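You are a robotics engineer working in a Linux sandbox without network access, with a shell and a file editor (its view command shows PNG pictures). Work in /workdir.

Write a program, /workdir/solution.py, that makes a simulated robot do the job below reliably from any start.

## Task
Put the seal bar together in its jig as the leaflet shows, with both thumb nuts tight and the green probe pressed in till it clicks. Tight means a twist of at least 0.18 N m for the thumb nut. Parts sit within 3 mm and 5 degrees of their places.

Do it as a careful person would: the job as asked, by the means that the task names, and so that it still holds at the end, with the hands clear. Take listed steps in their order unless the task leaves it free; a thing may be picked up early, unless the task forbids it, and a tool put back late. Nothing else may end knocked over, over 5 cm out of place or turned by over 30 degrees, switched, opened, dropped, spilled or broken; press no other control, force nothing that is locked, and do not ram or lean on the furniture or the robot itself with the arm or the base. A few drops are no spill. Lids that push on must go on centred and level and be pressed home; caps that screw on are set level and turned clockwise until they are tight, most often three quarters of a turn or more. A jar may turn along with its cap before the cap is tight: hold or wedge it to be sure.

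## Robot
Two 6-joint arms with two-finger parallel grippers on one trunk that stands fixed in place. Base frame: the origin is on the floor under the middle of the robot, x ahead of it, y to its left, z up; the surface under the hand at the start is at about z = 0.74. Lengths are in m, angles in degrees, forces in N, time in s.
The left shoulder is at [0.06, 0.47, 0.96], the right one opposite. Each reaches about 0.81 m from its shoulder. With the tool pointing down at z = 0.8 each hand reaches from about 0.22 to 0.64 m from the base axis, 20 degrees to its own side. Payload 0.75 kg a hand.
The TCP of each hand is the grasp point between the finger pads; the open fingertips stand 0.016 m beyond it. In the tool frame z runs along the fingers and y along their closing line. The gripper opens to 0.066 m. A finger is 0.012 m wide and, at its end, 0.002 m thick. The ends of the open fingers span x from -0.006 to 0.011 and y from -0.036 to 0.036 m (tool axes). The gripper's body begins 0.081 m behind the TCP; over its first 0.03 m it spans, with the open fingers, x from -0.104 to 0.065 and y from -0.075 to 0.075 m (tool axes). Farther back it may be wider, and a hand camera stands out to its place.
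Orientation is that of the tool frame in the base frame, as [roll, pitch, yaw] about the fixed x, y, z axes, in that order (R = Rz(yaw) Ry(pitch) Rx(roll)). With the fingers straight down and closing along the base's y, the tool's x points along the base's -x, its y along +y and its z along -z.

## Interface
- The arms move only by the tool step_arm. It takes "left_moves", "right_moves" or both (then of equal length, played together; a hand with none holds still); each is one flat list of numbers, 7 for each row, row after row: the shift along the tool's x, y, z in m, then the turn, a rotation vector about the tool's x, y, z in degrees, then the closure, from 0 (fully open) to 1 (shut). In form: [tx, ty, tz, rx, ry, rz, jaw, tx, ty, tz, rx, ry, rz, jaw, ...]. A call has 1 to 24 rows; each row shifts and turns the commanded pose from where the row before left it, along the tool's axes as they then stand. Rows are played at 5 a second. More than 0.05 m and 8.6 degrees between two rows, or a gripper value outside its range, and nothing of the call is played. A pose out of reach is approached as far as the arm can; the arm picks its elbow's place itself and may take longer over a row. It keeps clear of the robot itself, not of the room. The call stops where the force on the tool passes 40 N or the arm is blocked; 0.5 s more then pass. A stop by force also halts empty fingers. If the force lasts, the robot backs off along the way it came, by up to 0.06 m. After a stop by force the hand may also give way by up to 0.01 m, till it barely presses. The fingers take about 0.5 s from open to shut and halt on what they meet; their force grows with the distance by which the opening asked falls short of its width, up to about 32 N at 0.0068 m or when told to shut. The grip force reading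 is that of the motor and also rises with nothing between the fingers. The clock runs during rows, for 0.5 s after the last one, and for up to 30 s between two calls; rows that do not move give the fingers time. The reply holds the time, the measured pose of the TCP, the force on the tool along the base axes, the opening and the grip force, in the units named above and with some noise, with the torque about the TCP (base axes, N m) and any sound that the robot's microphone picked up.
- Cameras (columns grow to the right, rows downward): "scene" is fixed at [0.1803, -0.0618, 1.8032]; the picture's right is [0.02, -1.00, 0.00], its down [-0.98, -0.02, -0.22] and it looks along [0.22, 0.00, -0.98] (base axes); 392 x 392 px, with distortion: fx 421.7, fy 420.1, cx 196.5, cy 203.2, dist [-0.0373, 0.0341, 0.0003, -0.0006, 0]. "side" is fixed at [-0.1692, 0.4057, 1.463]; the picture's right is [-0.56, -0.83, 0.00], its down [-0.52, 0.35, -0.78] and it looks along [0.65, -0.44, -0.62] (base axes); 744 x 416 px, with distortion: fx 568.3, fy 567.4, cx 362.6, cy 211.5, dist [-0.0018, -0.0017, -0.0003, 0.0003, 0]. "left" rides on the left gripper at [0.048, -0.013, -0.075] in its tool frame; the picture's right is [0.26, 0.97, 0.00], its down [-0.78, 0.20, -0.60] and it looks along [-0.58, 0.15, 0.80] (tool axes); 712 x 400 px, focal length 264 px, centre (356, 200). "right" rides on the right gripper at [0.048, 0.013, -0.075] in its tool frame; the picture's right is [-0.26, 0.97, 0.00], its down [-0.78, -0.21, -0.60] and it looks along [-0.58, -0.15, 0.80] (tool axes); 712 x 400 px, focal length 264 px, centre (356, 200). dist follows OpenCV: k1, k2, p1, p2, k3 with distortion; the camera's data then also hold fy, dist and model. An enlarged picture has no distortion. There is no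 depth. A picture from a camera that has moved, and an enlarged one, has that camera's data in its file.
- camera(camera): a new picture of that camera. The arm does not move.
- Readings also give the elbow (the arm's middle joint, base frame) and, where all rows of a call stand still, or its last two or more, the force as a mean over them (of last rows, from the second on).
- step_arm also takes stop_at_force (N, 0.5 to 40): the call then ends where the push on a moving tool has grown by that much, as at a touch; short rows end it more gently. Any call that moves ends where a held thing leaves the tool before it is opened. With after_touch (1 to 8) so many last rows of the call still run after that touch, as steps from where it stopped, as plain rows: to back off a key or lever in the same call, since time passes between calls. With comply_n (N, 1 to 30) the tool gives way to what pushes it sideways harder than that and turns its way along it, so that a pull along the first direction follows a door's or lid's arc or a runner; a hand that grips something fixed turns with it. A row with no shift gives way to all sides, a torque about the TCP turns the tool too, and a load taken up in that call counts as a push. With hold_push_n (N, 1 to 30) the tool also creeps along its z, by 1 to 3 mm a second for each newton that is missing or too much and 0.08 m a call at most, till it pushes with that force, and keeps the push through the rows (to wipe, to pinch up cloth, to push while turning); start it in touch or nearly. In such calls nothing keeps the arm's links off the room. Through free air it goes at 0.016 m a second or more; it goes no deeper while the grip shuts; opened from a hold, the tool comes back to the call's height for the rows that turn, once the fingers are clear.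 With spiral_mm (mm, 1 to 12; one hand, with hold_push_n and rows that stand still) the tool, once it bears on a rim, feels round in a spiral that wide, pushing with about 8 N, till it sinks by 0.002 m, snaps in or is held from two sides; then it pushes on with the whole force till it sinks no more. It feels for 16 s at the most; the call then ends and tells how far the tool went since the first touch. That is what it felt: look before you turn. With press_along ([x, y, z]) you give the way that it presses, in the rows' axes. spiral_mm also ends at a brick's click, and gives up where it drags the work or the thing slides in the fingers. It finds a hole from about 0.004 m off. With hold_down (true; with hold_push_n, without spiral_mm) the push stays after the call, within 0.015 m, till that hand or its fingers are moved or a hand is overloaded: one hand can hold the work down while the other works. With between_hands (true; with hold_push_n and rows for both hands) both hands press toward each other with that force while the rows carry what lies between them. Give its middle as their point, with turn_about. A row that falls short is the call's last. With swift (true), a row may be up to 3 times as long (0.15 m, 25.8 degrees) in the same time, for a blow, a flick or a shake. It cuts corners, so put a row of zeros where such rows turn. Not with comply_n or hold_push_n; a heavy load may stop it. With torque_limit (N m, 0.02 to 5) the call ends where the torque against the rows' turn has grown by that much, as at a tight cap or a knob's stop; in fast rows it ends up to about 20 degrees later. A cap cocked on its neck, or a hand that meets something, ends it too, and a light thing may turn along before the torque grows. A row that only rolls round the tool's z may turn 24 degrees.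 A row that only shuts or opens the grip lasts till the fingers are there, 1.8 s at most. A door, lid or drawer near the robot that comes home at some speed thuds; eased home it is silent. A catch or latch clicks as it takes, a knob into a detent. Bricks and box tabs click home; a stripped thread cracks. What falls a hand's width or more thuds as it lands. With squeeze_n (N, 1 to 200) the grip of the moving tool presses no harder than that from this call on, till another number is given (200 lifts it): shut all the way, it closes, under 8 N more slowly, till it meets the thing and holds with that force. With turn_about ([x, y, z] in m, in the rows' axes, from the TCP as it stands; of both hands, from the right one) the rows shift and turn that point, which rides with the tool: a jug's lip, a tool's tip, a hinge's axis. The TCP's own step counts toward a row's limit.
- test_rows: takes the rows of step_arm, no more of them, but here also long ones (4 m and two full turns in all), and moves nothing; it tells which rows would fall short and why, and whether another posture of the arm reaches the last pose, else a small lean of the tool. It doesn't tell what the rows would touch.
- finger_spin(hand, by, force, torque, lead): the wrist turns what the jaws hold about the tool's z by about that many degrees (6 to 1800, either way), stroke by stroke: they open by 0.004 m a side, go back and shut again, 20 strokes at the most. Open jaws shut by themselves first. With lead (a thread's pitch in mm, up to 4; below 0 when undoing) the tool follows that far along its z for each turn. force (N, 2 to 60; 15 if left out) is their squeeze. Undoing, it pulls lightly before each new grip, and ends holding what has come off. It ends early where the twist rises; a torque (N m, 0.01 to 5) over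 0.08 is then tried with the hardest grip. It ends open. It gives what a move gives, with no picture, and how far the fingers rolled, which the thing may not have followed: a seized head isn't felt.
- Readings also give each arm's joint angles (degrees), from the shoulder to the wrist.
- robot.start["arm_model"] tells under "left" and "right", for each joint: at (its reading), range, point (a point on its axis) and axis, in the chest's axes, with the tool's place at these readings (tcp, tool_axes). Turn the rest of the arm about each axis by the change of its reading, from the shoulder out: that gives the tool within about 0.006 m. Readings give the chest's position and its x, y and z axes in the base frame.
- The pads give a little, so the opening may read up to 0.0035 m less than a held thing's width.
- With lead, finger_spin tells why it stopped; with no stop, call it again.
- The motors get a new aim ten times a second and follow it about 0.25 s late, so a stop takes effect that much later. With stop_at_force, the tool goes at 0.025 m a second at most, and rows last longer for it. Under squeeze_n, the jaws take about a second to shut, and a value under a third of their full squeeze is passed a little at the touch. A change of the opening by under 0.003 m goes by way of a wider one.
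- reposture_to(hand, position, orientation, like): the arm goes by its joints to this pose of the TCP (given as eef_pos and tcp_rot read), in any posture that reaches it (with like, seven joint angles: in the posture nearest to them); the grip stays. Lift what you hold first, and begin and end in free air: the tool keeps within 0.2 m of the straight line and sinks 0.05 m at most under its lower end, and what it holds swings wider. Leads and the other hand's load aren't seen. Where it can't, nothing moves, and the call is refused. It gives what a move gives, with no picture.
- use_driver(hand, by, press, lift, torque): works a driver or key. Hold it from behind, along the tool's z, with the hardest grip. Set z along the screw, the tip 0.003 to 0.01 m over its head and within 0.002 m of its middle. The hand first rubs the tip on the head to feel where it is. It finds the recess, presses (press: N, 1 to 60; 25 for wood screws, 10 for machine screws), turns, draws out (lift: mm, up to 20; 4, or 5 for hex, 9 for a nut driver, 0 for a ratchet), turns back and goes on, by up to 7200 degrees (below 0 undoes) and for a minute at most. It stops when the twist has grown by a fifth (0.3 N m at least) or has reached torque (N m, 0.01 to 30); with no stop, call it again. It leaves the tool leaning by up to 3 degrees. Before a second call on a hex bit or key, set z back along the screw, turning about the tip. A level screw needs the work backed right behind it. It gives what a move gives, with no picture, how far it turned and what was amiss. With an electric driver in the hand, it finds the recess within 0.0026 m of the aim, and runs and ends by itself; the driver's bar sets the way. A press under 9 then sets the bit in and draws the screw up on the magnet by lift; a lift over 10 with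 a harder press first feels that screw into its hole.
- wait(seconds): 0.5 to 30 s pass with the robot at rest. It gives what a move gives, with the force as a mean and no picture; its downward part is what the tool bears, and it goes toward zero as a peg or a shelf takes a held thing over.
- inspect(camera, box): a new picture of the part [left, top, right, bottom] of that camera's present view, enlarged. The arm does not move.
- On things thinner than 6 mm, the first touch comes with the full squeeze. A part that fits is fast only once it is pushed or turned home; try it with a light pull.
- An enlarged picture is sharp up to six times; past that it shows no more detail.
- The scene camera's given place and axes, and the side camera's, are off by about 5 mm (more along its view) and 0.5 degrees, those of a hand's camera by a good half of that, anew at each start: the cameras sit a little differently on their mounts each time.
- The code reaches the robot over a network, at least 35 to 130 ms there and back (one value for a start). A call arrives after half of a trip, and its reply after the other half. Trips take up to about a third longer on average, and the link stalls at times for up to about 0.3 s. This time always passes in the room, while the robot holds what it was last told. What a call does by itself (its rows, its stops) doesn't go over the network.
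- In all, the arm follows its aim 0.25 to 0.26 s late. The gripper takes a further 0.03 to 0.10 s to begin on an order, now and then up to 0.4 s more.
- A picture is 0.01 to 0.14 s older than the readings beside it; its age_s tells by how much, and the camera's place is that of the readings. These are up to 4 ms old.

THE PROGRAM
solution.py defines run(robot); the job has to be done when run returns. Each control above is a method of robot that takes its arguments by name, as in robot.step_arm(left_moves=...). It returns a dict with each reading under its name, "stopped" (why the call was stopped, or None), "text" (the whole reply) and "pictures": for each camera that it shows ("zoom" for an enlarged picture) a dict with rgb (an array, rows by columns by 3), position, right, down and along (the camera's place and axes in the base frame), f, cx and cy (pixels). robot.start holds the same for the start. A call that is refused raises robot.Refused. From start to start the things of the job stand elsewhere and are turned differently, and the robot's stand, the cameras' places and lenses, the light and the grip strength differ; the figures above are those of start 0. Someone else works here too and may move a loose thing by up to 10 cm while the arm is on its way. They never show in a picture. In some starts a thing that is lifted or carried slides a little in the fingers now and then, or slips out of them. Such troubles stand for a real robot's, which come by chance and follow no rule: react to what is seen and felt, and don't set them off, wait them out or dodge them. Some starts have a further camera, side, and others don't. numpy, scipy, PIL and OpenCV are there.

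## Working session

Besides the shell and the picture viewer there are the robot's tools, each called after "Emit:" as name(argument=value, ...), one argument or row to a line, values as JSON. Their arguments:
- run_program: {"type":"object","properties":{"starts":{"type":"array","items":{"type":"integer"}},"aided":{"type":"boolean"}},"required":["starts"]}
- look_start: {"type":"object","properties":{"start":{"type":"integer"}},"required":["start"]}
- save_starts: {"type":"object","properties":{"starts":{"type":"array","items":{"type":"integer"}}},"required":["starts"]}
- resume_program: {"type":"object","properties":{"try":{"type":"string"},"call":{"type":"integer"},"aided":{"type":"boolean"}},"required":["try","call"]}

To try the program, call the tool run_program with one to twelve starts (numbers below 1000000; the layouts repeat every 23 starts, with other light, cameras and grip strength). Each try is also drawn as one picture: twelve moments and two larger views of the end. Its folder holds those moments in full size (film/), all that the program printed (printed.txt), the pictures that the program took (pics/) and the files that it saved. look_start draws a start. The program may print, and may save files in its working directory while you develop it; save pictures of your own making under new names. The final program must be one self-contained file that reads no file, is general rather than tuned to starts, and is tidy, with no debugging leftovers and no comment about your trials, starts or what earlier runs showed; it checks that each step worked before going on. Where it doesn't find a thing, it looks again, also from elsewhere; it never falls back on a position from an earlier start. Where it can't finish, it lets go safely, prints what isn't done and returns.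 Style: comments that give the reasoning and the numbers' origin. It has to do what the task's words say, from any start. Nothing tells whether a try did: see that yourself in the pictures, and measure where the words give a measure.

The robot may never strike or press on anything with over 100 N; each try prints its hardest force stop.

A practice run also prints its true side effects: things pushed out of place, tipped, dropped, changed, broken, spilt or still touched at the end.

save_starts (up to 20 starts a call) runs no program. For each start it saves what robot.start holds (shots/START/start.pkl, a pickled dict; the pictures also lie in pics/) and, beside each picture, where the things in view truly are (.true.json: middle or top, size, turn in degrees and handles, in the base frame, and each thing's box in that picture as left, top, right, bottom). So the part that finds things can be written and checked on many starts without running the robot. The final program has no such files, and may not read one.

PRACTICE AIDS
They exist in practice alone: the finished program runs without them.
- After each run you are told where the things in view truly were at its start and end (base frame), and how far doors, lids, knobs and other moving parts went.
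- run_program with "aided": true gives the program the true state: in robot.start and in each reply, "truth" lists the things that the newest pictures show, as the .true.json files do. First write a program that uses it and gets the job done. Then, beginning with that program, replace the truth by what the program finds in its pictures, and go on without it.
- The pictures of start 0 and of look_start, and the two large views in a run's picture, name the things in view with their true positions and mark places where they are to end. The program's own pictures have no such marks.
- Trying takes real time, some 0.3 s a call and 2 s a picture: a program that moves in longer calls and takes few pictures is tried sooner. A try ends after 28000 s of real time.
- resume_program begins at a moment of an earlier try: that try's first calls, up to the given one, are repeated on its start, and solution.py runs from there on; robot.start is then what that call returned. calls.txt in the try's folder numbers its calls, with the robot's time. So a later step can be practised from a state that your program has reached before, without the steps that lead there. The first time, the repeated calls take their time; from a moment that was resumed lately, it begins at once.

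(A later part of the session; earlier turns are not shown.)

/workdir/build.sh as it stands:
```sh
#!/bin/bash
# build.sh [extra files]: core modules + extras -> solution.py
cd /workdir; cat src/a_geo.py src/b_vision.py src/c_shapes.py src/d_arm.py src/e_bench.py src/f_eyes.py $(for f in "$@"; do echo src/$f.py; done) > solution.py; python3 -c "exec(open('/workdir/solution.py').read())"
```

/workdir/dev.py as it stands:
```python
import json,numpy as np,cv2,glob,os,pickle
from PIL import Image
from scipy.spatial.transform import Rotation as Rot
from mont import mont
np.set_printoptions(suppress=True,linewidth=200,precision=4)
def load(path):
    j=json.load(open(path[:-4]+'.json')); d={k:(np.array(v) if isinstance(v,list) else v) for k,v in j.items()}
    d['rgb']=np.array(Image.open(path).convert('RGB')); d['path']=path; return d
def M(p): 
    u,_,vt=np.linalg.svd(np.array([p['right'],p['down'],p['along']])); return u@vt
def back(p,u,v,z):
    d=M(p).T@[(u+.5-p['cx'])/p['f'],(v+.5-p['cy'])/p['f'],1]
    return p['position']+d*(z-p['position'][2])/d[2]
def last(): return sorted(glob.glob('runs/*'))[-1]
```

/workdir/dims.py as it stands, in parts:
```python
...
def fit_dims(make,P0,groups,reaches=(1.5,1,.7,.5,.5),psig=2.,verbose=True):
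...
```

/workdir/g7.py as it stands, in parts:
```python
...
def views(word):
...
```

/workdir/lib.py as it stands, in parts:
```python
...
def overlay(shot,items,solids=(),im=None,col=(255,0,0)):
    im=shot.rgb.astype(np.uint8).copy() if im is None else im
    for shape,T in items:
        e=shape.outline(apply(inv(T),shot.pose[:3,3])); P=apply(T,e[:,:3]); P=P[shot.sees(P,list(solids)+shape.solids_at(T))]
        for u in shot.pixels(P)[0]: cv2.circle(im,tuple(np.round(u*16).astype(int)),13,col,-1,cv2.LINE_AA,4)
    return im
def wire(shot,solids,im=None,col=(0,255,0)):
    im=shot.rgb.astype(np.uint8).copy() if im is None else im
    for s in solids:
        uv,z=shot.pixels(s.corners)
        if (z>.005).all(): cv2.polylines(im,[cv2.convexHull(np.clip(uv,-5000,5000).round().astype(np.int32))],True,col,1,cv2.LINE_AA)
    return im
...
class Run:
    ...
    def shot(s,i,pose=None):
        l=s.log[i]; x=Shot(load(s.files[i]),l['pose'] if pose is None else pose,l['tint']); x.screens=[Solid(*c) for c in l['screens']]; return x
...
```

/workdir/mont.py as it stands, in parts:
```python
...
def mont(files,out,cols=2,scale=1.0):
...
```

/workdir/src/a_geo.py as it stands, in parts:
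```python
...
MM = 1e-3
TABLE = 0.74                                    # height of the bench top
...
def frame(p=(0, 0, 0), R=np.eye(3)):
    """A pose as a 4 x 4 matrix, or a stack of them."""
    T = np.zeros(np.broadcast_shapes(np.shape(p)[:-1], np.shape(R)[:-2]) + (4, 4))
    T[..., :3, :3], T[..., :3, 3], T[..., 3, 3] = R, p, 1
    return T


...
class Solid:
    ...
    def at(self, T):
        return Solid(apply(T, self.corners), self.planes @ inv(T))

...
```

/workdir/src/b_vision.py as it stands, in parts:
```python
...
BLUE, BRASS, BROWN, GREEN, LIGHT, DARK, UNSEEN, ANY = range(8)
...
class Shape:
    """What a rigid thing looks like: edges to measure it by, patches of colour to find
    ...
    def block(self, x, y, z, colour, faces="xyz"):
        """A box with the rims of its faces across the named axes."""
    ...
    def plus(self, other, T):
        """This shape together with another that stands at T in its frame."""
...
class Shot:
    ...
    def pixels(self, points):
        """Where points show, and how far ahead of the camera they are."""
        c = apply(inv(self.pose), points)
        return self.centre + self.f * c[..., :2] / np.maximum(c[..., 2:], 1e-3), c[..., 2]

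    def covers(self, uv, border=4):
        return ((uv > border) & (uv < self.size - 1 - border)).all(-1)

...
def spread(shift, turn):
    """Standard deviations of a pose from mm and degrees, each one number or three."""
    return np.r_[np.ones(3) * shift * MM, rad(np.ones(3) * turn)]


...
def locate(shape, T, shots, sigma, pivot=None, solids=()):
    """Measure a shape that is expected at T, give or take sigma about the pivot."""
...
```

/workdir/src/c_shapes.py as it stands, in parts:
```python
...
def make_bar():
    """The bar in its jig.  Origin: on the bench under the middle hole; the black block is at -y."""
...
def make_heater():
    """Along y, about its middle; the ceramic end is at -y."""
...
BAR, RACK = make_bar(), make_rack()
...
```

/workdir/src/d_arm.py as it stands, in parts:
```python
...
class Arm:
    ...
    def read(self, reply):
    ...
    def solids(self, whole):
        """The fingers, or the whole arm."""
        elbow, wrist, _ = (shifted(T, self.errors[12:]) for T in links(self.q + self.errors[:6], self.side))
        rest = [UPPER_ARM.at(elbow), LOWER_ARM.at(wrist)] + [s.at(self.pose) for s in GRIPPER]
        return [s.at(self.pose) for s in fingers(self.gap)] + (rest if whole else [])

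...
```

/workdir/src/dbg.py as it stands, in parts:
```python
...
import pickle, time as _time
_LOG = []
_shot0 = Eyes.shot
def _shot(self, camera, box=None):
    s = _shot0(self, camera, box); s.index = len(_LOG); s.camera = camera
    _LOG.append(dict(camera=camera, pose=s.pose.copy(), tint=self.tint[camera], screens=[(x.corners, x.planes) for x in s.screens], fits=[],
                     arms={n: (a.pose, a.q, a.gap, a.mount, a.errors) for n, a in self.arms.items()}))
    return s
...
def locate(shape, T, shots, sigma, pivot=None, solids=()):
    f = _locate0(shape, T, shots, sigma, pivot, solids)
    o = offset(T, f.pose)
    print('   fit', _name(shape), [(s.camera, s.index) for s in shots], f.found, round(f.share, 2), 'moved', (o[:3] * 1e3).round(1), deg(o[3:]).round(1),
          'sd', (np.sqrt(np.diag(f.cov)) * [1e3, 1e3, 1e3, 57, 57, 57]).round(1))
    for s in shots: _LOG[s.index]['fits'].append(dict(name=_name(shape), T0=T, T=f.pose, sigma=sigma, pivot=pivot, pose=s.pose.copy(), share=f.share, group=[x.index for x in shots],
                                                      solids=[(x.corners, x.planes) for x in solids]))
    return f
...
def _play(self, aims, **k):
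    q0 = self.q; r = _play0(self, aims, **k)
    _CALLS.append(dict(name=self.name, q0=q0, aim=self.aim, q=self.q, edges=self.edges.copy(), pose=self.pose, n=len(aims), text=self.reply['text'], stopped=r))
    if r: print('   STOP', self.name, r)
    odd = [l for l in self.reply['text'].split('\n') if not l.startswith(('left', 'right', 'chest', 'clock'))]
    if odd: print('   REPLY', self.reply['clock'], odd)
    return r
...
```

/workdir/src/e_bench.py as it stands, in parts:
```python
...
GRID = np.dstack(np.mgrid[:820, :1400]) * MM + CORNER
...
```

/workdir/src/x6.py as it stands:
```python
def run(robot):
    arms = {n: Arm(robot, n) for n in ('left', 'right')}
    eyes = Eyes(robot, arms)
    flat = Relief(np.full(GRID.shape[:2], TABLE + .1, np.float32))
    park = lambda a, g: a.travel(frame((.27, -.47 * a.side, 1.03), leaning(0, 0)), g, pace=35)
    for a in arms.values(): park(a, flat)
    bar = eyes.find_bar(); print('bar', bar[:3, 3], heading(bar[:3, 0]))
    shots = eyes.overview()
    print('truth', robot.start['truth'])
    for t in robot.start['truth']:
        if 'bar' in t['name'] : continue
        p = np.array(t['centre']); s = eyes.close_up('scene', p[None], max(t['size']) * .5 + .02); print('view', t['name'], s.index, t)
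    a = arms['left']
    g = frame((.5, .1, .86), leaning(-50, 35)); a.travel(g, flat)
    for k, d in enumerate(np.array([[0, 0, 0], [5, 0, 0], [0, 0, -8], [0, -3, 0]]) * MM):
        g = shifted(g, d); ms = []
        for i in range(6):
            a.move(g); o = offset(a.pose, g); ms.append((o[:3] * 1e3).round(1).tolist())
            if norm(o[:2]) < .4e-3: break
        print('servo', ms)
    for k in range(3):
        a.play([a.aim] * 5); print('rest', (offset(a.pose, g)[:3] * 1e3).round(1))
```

```bash
cd /workdir; python3 - <<'E'
s=open('src/dbg.py').read()
s=s.replace("_LOG = []\n","""_LOG = []
import builtins as _b
_OUT = open('dbg.txt', 'w')
def dprint(*a): _b.print(*a, file=_OUT); _OUT.flush()
def print(*a): _b.print(*a); dprint('##', *a)
""",1)
s=s.replace("    print('   fit'","    dprint('   fit'").replace("if r: print('   STOP'","if r: dprint('   STOP'").replace("if odd: print(","if odd: dprint(")
open('src/dbg.py','w').write(s)
s=open('src/x6.py').read()
s=s[:s.index("    a = arms['left']")].replace('print(','dprint(')
open('src/x6.py','w').write(s)
E
./build.sh x6 dbg; for i in 0 1 2 3 4 5 6 7 8 9; do cp runs/011_start$i/printed.txt runs/011_start$i/dbg.txt; done
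```

```text
(no output)
```

Emit:
run_program(
  starts=[10,11,12,13,14,15,16,17,18,19],
  aided=true,
)

```text
start 10: the program ran to its end; ended at 8 s after 24 calls; force stops 0; side effects: none; picture: runs/012_start10/film.png
truly, at the start (base frame, m): cartridge heater middle [0.519, 0.34, 0.76], turned -90.0 degrees; cartridge heater middle [0.573, 0.34, 0.76], turned -90.0 degrees; heater clamp middle [0.443, 0.356, 0.748], turned -84.0 degrees; insulating plate middle [0.417, -0.087, 0.75], turned -75.0 degrees; thumb nut middle [0.369, 0.22, 0.749], turned 88.0 degrees; thumb nut middle [0.604, -0.104, 0.749], turned -118.0 degrees; temperature probe middle [0.682, -0.208, 0.749], turned -32.0 degrees; small rusk box middle [0.392, -0.956, 0.817], turned -93.0 degrees; small rusk box middle [0.474, -0.956, 0.817], turned -89.0 degrees; small rusk box middle [0.556, -0.958, 0.817], turned -87.0 degrees; seal bar middle [0.525, 0.05, 0.778], turned -90.0 degrees; small rusk box middle [0.39, -1.042, 0.817], turned -88.0 degrees; small rusk box middle [0.638, -0.956, 0.817], turned -93.0 degrees; small rusk box middle [0.475, -1.039, 0.817], turned -90.0 degrees
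truly, at the end (base frame, m): cartridge heater middle [0.519, 0.34, 0.76], turned -90.0 degrees; cartridge heater middle [0.573, 0.34, 0.76], turned -90.0 degrees; heater clamp middle [0.443, 0.356, 0.748], turned -84.0 degrees; insulating plate middle [0.417, -0.087, 0.75], turned -75.0 degrees; thumb nut middle [0.369, 0.22, 0.749], turned 88.0 degrees; thumb nut middle [0.604, -0.104, 0.749], turned -118.0 degrees; temperature probe middle [0.682, -0.208, 0.749], turned -32.0 degrees

start 11: the program ran to its end; ended at 10 s after 18 calls; force stops 0; side effects: none; picture: runs/012_start11/film.png
truly, at the start (base frame, m): cartridge heater middle [0.519, 0.29, 0.76], turned -90.0 degrees; cartridge heater middle [0.573, 0.29, 0.76], turned -90.0 degrees; heater clamp middle [0.385, 0.335, 0.748], turned -100.0 degrees; insulating plate middle [0.368, -0.104, 0.745], turned 88.0 degrees; thumb nut middle [0.59, 0.082, 0.749], turned 152.0 degrees; thumb nut middle [0.449, -0.104, 0.749], turned 125.0 degrees; temperature probe middle [0.58, -0.146, 0.749], turned -43.0 degrees; seal bar middle [0.525, 0.0, 0.778], turned -90.0 degrees
truly, at the end (base frame, m): cartridge heater middle [0.519, 0.29, 0.76], turned -90.0 degrees; cartridge heater middle [0.573, 0.29, 0.76], turned -90.0 degrees; heater clamp middle [0.385, 0.335, 0.748], turned -100.0 degrees; insulating plate middle [0.368, -0.104, 0.745], turned 88.0 degrees; thumb nut middle [0.59, 0.082, 0.749], turned 152.0 degrees; thumb nut middle [0.449, -0.104, 0.749], turned 125.0 degrees; temperature probe middle [0.58, -0.146, 0.749], turned -43.0 degrees

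start 12: the program ran to its end; ended at 9 s after 18 calls; force stops 0; side effects: none; picture: runs/012_start12/film.png
truly, at the start (base frame, m): cartridge heater middle [0.519, 0.34, 0.76], turned -90.0 degrees; cartridge heater middle [0.573, 0.34, 0.76], turned -90.0 degrees; heater clamp middle [0.397, 0.296, 0.748], turned 69.0 degrees; insulating plate middle [0.372, -0.229, 0.755], turned -114.0 degrees; thumb nut middle [0.472, -0.298, 0.749], turned -128.0 degrees; thumb nut middle [0.407, -0.072, 0.749], turned -114.0 degrees; temperature probe middle [0.402, -0.018, 0.749], turned 74.0 degrees; seal bar middle [0.525, 0.05, 0.778], turned -90.0 degrees
truly, at the end (base frame, m): cartridge heater middle [0.519, 0.34, 0.76], turned -90.0 degrees; cartridge heater middle [0.573, 0.34, 0.76], turned -90.0 degrees; heater clamp middle [0.397, 0.296, 0.748], turned 69.0 degrees; insulating plate middle [0.372, -0.229, 0.755], turned -114.0 degrees; thumb nut middle [0.472, -0.298, 0.749], turned -128.0 degrees; thumb nut middle [0.407, -0.072, 0.749], turned -114.0 degrees; temperature probe middle [0.402, -0.018, 0.749], turned 74.0 degrees

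start 13: the program ran to its end; ended at 9 s after 18 calls; force stops 0; side effects: none; picture: runs/012_start13/film.png
truly, at the start (base frame, m): cartridge heater middle [0.519, 0.29, 0.76], turned -90.0 degrees; cartridge heater middle [0.573, 0.29, 0.76], turned -90.0 degrees; heater clamp middle [0.406, 0.095, 0.748], turned 90.0 degrees; insulating plate middle [0.32, -0.145, 0.745], turned -87.0 degrees; thumb nut middle [0.323, 0.05, 0.749], turned -147.0 degrees; thumb nut middle [0.447, -0.025, 0.749], turned 16.0 degrees; temperature probe middle [0.425, -0.094, 0.749], turned 78.0 degrees; seal bar middle [0.525, 0.0, 0.778], turned -90.0 degrees
truly, at the end (base frame, m): cartridge heater middle [0.519, 0.29, 0.76], turned -90.0 degrees; cartridge heater middle [0.573, 0.29, 0.76], turned -90.0 degrees; heater clamp middle [0.406, 0.095, 0.748], turned 90.0 degrees; insulating plate middle [0.32, -0.145, 0.745], turned -87.0 degrees; thumb nut middle [0.323, 0.05, 0.749], turned -147.0 degrees; thumb nut middle [0.447, -0.025, 0.749], turned 16.0 degrees; temperature probe middle [0.425, -0.094, 0.749], turned 78.0 degrees

start 14: the program ran to its end; ended at 10 s after 19 calls; force stops 0; side effects: none; picture: runs/012_start14/film.png
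truly, at the start (base frame, m): cartridge heater middle [0.519, 0.29, 0.76], turned -90.0 degrees; cartridge heater middle [0.573, 0.29, 0.76], turned -90.0 degrees; heater clamp middle [0.395, 0.201, 0.748], turned 125.0 degrees; insulating plate middle [0.42, -0.077, 0.745], turned -87.0 degrees; thumb nut middle [0.573, -0.188, 0.749], turned -59.0 degrees; thumb nut middle [0.324, -0.352, 0.749], turned -103.0 degrees; temperature probe middle [0.474, -0.219, 0.749], turned 69.0 degrees; seal bar middle [0.525, 0.0, 0.778], turned -90.0 degrees; leaflet middle [0.733, -0.024, 0.873], turned -86.0 degrees
truly, at the end (base frame, m): cartridge heater middle [0.519, 0.29, 0.76], turned -90.0 degrees; cartridge heater middle [0.573, 0.29, 0.76], turned -90.0 degrees; heater clamp middle [0.395, 0.201, 0.748], turned 125.0 degrees; insulating plate middle [0.42, -0.077, 0.745], turned -87.0 degrees; thumb nut middle [0.573, -0.188, 0.749], turned -59.0 degrees; thumb nut middle [0.324, -0.352, 0.749], turned -103.0 degrees; temperature probe middle [0.474, -0.219, 0.749], turned 69.0 degrees

start 15: the program ran to its end; ended at 8 s after 24 calls; force stops 0; side effects: none; picture: runs/012_start15/film.png
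truly, at the start (base frame, m): cartridge heater middle [0.569, 0.39, 0.76], turned -90.0 degrees; cartridge heater middle [0.623, 0.39, 0.76], turned -90.0 degrees; heater clamp middle [0.441, 0.336, 0.748], turned -19.0 degrees; insulating plate middle [0.433, 0.032, 0.745], turned -4.0 degrees; thumb nut middle [0.46, -0.056, 0.749], turned 87.0 degrees; thumb nut middle [0.664, -0.096, 0.749], turned 10.0 degrees; temperature probe middle [0.543, -0.151, 0.749], turned 171.0 degrees; small rusk box middle [0.442, -0.906, 0.817], turned -93.0 degrees; small rusk box middle [0.524, -0.906, 0.817], turned -89.0 degrees; small rusk box middle [0.606, -0.908, 0.817], turned -87.0 degrees; small rusk box middle [0.44, -0.992, 0.817], turned -88.0 degrees; seal bar middle [0.575, 0.1, 0.778], turned -90.0 degrees; small rusk box middle [0.688, -0.906, 0.817], turned -93.0 degrees; small rusk box middle [0.608, -0.989, 0.817], turned -90.0 degrees
truly, at the end (base frame, m): cartridge heater middle [0.569, 0.39, 0.76], turned -90.0 degrees; cartridge heater middle [0.623, 0.39, 0.76], turned -90.0 degrees; heater clamp middle [0.441, 0.336, 0.748], turned -19.0 degrees; insulating plate middle [0.433, 0.032, 0.745], turned -4.0 degrees; thumb nut middle [0.46, -0.056, 0.749], turned 87.0 degrees; thumb nut middle [0.664, -0.096, 0.749], turned 10.0 degrees; temperature probe middle [0.543, -0.151, 0.749], turned 171.0 degrees

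start 16: the program ran to its end; ended at 9 s after 20 calls; force stops 0; side effects: none; picture: runs/012_start16/film.png
truly, at the start (base frame, m): cartridge heater middle [0.469, 0.34, 0.76], turned -90.0 degrees; cartridge heater middle [0.523, 0.34, 0.76], turned -90.0 degrees; heater clamp middle [0.363, 0.286, 0.748], turned -100.0 degrees; insulating plate middle [0.594, -0.333, 0.745], turned -141.0 degrees; thumb nut middle [0.369, -0.054, 0.749], turned 130.0 degrees; thumb nut middle [0.552, -0.191, 0.749], turned -13.0 degrees; temperature probe middle [0.512, -0.133, 0.749], turned 73.0 degrees; seal bar middle [0.475, 0.05, 0.778], turned -90.0 degrees; leaflet middle [0.754, 0.082, 0.873], turned -101.0 degrees; parts bin middle [0.775, 0.51, 0.802], turned -87.0 degrees
truly, at the end (base frame, m): cartridge heater middle [0.469, 0.34, 0.76], turned -90.0 degrees; cartridge heater middle [0.523, 0.34, 0.76], turned -90.0 degrees; heater clamp middle [0.363, 0.286, 0.748], turned -100.0 degrees; insulating plate middle [0.594, -0.333, 0.745], turned -141.0 degrees; thumb nut middle [0.369, -0.054, 0.749], turned 130.0 degrees; thumb nut middle [0.552, -0.191, 0.749], turned -13.0 degrees; temperature probe middle [0.512, -0.133, 0.749], turned 73.0 degrees

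start 17: the program ran to its end; ended at 10 s after 18 calls; force stops 0; side effects: none; picture: runs/012_start17/film.png
truly, at the start (base frame, m): cartridge heater middle [0.519, 0.24, 0.76], turned -90.0 degrees; cartridge heater middle [0.573, 0.24, 0.76], turned -90.0 degrees; heater clamp middle [0.394, 0.19, 0.748], turned -143.0 degrees; insulating plate middle [0.408, -0.272, 0.755], turned -89.0 degrees; thumb nut middle [0.55, -0.393, 0.749], turned -14.0 degrees; thumb nut middle [0.442, -0.115, 0.749], turned 25.0 degrees; temperature probe middle [0.538, -0.281, 0.749], turned 164.0 degrees; seal bar middle [0.525, -0.05, 0.778], turned -90.0 degrees
truly, at the end (base frame, m): cartridge heater middle [0.519, 0.24, 0.76], turned -90.0 degrees; cartridge heater middle [0.573, 0.24, 0.76], turned -90.0 degrees; heater clamp middle [0.394, 0.19, 0.748], turned -143.0 degrees; insulating plate middle [0.408, -0.272, 0.755], turned -89.0 degrees; thumb nut middle [0.55, -0.393, 0.749], turned -14.0 degrees; thumb nut middle [0.442, -0.115, 0.749], turned 25.0 degrees; temperature probe middle [0.538, -0.281, 0.749], turned 164.0 degrees

start 18: the program ran to its end; ended at 9 s after 18 calls; force stops 0; side effects: none; picture: runs/012_start18/film.png
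truly, at the start (base frame, m): cartridge heater middle [0.519, 0.34, 0.76], turned -90.0 degrees; cartridge heater middle [0.573, 0.34, 0.76], turned -90.0 degrees; heater clamp middle [0.358, 0.142, 0.748], turned 75.0 degrees; insulating plate middle [0.405, -0.094, 0.751], turned 113.0 degrees; thumb nut middle [0.497, -0.273, 0.749], turned -177.0 degrees; thumb nut middle [0.571, -0.203, 0.749], turned -88.0 degrees; temperature probe middle [0.622, 0.101, 0.749], turned -96.0 degrees; seal bar middle [0.525, 0.05, 0.778], turned -90.0 degrees
truly, at the end (base frame, m): cartridge heater middle [0.519, 0.34, 0.76], turned -90.0 degrees; cartridge heater middle [0.573, 0.34, 0.76], turned -90.0 degrees; heater clamp middle [0.358, 0.142, 0.748], turned 75.0 degrees; insulating plate middle [0.405, -0.094, 0.751], turned 113.0 degrees; thumb nut middle [0.497, -0.273, 0.749], turned -177.0 degrees; thumb nut middle [0.571, -0.203, 0.749], turned -88.0 degrees; temperature probe middle [0.622, 0.101, 0.749], turned -96.0 degrees

start 19: the program ran to its end; ended at 9 s after 19 calls; force stops 0; side effects: none; picture: runs/012_start19/film.png
truly, at the start (base frame, m): cartridge heater middle [0.569, 0.34, 0.76], turned -90.0 degrees; cartridge heater middle [0.623, 0.34, 0.76], turned -90.0 degrees; heater clamp middle [0.432, 0.065, 0.748], turned -50.0 degrees; insulating plate middle [0.422, -0.232, 0.755], turned 98.0 degrees; thumb nut middle [0.561, -0.167, 0.749], turned -149.0 degrees; thumb nut middle [0.342, -0.115, 0.749], turned 10.0 degrees; temperature probe middle [0.484, -0.083, 0.749], turned 30.0 degrees; seal bar middle [0.575, 0.05, 0.778], turned -90.0 degrees; leaflet middle [0.797, -0.038, 0.873], turned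 -92.0 degrees
truly, at the end (base frame, m): cartridge heater middle [0.569, 0.34, 0.76], turned -90.0 degrees; cartridge heater middle [0.623, 0.34, 0.76], turned -90.0 degrees; heater clamp middle [0.432, 0.065, 0.748], turned -50.0 degrees; insulating plate middle [0.422, -0.232, 0.755], turned 98.0 degrees; thumb nut middle [0.561, -0.167, 0.749], turned -149.0 degrees; thumb nut middle [0.342, -0.115, 0.749], turned 10.0 degrees; temperature probe middle [0.484, -0.083, 0.749], turned 30.0 degrees
```

```bash
cd /workdir; cat > h2.py <<'E'
from lib import *
ims=[]
for k in range(20):
    r=Run(('011' if k<10 else '012')+f'_start{k}')
    pts=np.dstack([GRID,np.full(GRID.shape[:2],TABLE)])[::2,::2]
    im=np.zeros(pts.shape[:2]+(3,),np.uint8); done=np.zeros(pts.shape[:2],bool)
    for i in range(5,9):
        s=r.shot(i); uv,_=s.pixels(pts); ok=s.covers(uv,0)&~done
        im[ok]=cv2.remap(s.rgb.astype(np.uint8),uv.astype(np.float32),None,cv2.INTER_LINEAR)[ok]; done|=ok
    im=im[::-1,::-1][:,70:-70].copy(); cv2.putText(im,str(k),(3,20),0,.7,(255,255,0),2); ims.append(im)
mont(ims[:9],'v/a.png',3,1);mont(ims[9:18],'v/b.png',3,1)
E
python3 h2.py
```

```text
(no output)
```

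View /workdir/v/a.png

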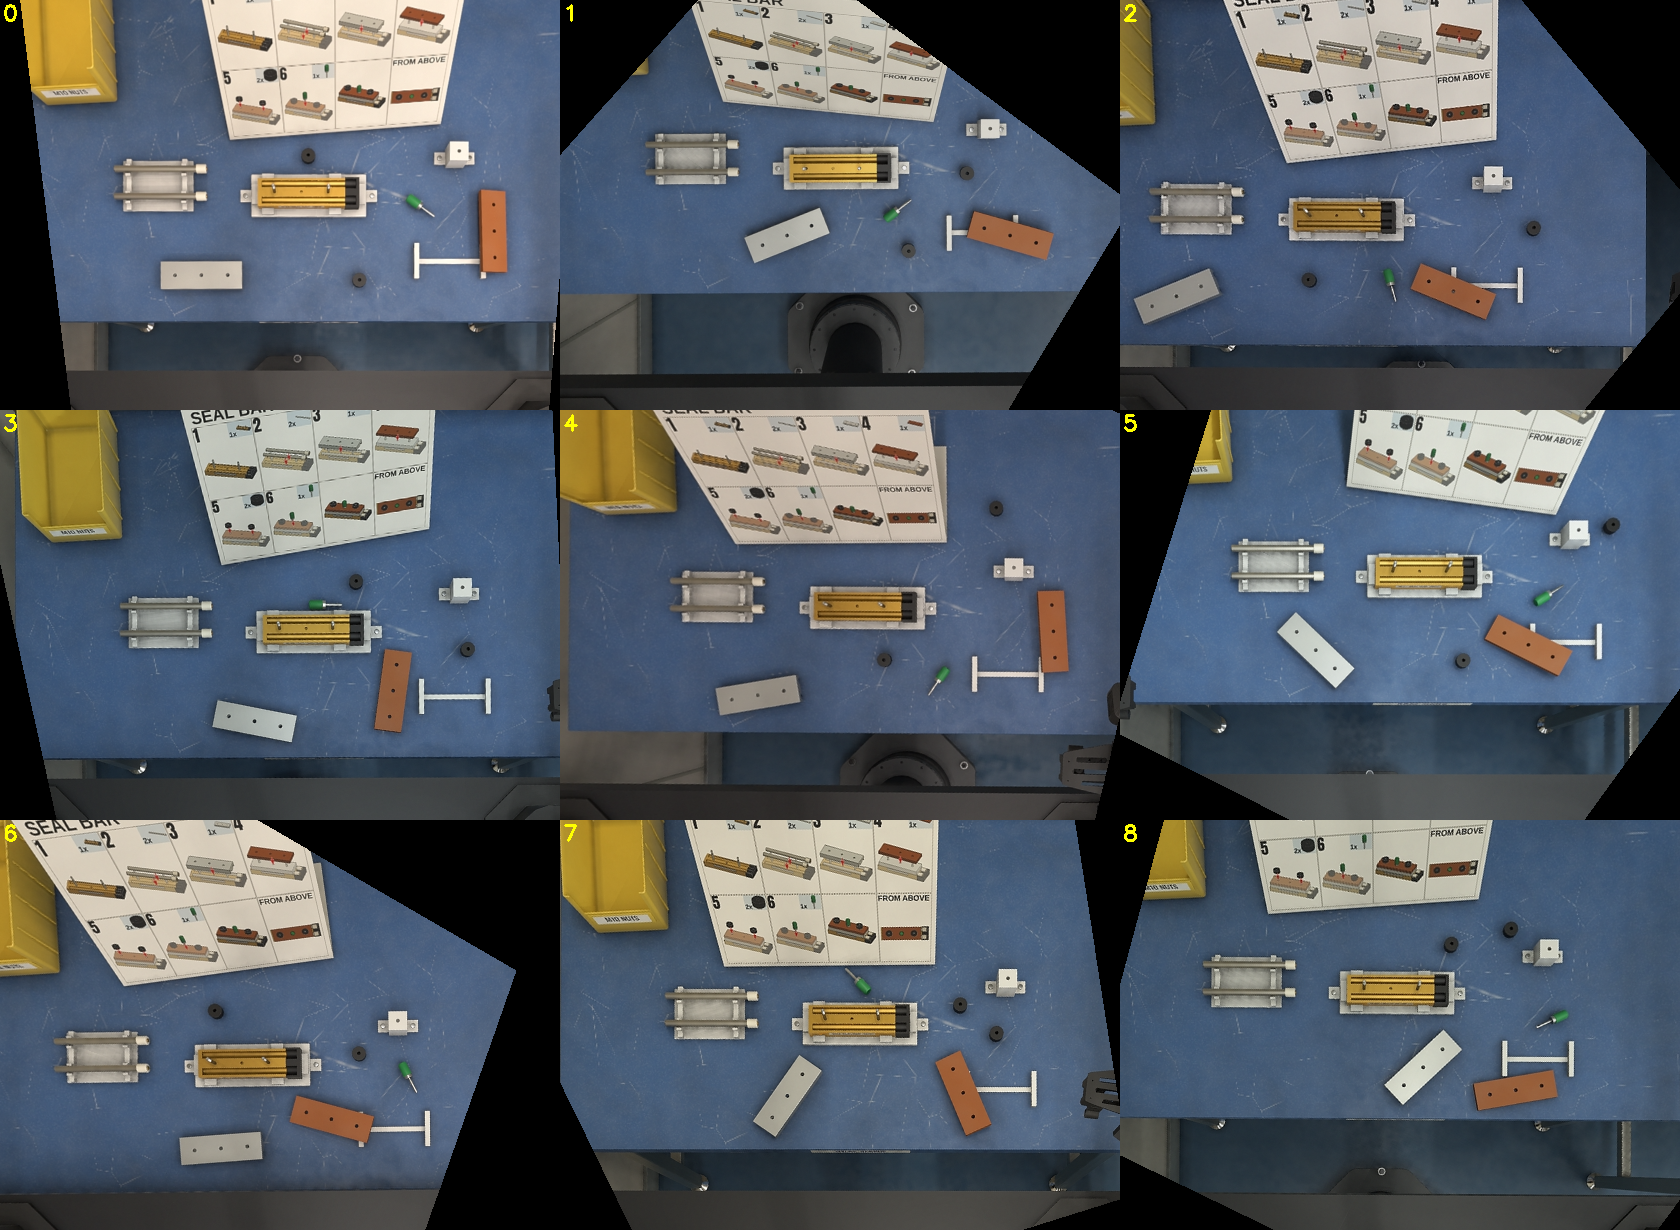

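View /workdir/v/b.png

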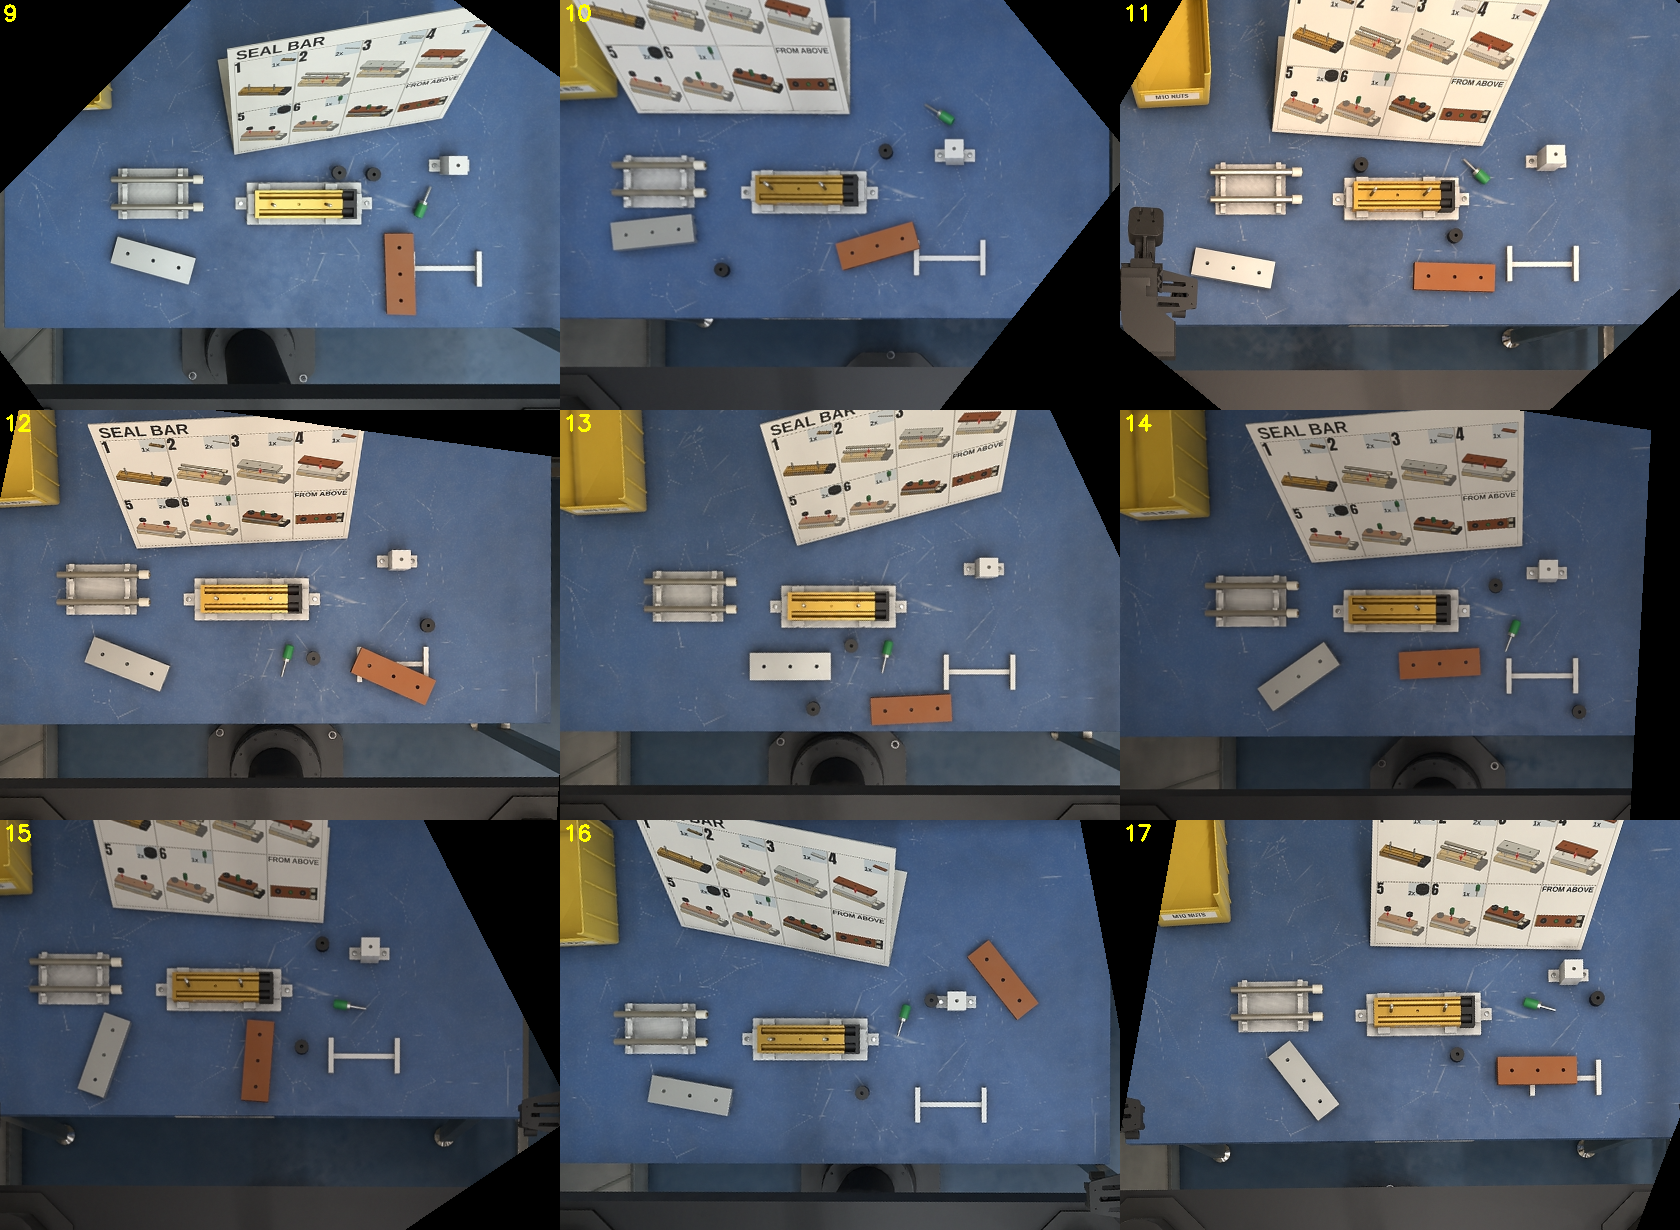

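```bash
cd /workdir; cat > g10.py <<'E'
exec(open('g7.py').read().split("w=sys.argv[1]")[0])
def rack(P,_):
    s=Shape()
    s.block((-P['w'],P['w']),(-P['l'],P['l']),(0,P['h']),ANY,'z')
    for y in(-P['y'],P['y']):
        s.block((-P['cw'],P['cw']),(y-P['t'],y+P['t']),(P['h'],P['ch']),ANY,'z')
        for x in(-27-P['px'],-27+P['px'],27-P['px'],27+P['px']): s.block((x-P['pw'],x+P['pw']),(y-P['t'],y+P['t']),(P['ch'],P['ph']),ANY,'z')
    for x in(-.027,.027): s=s.plus(make_heater(),frame((x,P['hy']*MM,.02)))
    return s
P=dict(w=51,l=70,h=4,y=46,t=5,cw=45,ch=13.7,px=10,pw=3,ph=24,hy=-4)
G=[];V=views('heater')
for k,(sh,c,t,d,i) in enumerate(V):
    T=frame(c+[.027 if k%6<3 else -.027,.004,-.02]); f=locate(rack(P,0),T,[sh],spread(3,1))
    G.append(dict(shots=[(sh,0)],T=f.pose,sigma=spread(3,1.5)))
P,T=fit_dims(rack,P,G[:8],(4,3,3,2,1.5,1),psig=4)
mont([overlay(g['shots'][0][0],[(rack(P,0),t)]) for g,t in list(zip(G,T))[:4]],'v/a.png',2,1)
def jig(P,_):
    s=make_bar(); s.solids=s.solids[:-3]+s.solids[-2:]
    s.block((-P['w'],P['w']),(P['y0'],P['y1']),(0,P['h']),LIGHT,'z'); return s
G=[]
for d in('008_start0','008_start1'):
    r=Run(d)
    for i,l in enumerate(r.log):
        for f in l['fits']:
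            if l['camera']=='scene': continue
            s=r.shot(i,f['pose']); g=locate(BAR,f['T'],[s],spread(8,3),f['pivot']); G.append(dict(shots=[(s,0)],T=g.pose,sigma=spread(1,.5)))
G=G[::2]
P,T=fit_dims(jig,dict(w=42,y0=-128,y1=100,h=7.5),G,(2,1.5,1,.7))
mont([wire(g['shots'][0][0],[x.at(t) for x in BAR.solids if x.corners[:,2].max()<.02],overlay(g['shots'][0][0],[(jig(P,0),t)])) for g,t in list(zip(G,T))[:4]],'v/b.png',2,1)
E
python3 g10.py
```

```text
4 inl 2175 / 4564 w=50.55(0.03) l=69.18(0.05) h=2.47(0.04) y=46.89(0.04) t=5.50(0.04) cw=45.94(0.10) ch=14.99(0.05) px=9.40(0.04) pw=3.18(0.04) ph=23.31(0.03) hy=-3.60(0.04)
3 inl 2286 / 4494 w=50.48(0.03) l=68.18(0.05) h=2.25(0.04) y=47.61(0.04) t=5.55(0.03) cw=45.92(0.10) ch=15.22(0.05) px=9.04(0.04) pw=3.06(0.04) ph=23.05(0.04) hy=-3.78(0.04)
3 inl 2301 / 4430 w=50.47(0.03) l=67.49(0.05) h=2.24(0.04) y=48.08(0.03) t=5.39(0.03) cw=45.68(0.10) ch=15.06(0.05) px=8.47(0.04) pw=2.58(0.03) ph=22.63(0.04) hy=-4.00(0.04)
2 inl 2423 / 4417 w=50.42(0.03) l=67.05(0.05) h=2.31(0.04) y=48.44(0.04) t=5.31(0.03) cw=45.27(0.12) ch=14.81(0.05) px=8.27(0.04) pw=2.51(0.04) ph=22.40(0.04) hy=-4.31(0.04)
1.5 inl 2422 / 4387 w=50.38(0.04) l=66.86(0.05) h=2.34(0.05) y=48.67(0.04) t=5.24(0.04) cw=44.58(0.17) ch=14.72(0.06) px=8.15(0.05) pw=2.40(0.05) ph=22.36(0.05) hy=-4.49(0.04)
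1 inl 2434 / 4375 w=50.36(0.04) l=66.79(0.06) h=2.41(0.05) y=48.79(0.05) t=5.17(0.04) cw=44.23(0.16) ch=14.60(0.07) px=8.20(0.06) pw=2.37(0.06) ph=22.33(0.05) hy=-4.56(0.05)
2 inl 7130 / 8656 w=42.05(0.02) y0=-128.19(0.06) y1=100.13(0.05) h=6.90(0.04)
1.5 inl 7160 / 8620 w=42.04(0.02) y0=-128.20(0.06) y1=100.13(0.05) h=6.88(0.04)
1 inl 7138 / 8620 w=42.04(0.02) y0=-128.22(0.06) y1=100.13(0.06) h=6.86(0.04)
0.7 inl 7128 / 8620 w=42.04(0.02) y0=-128.22(0.06) y1=100.13(0.06) h=6.86(0.04)
```

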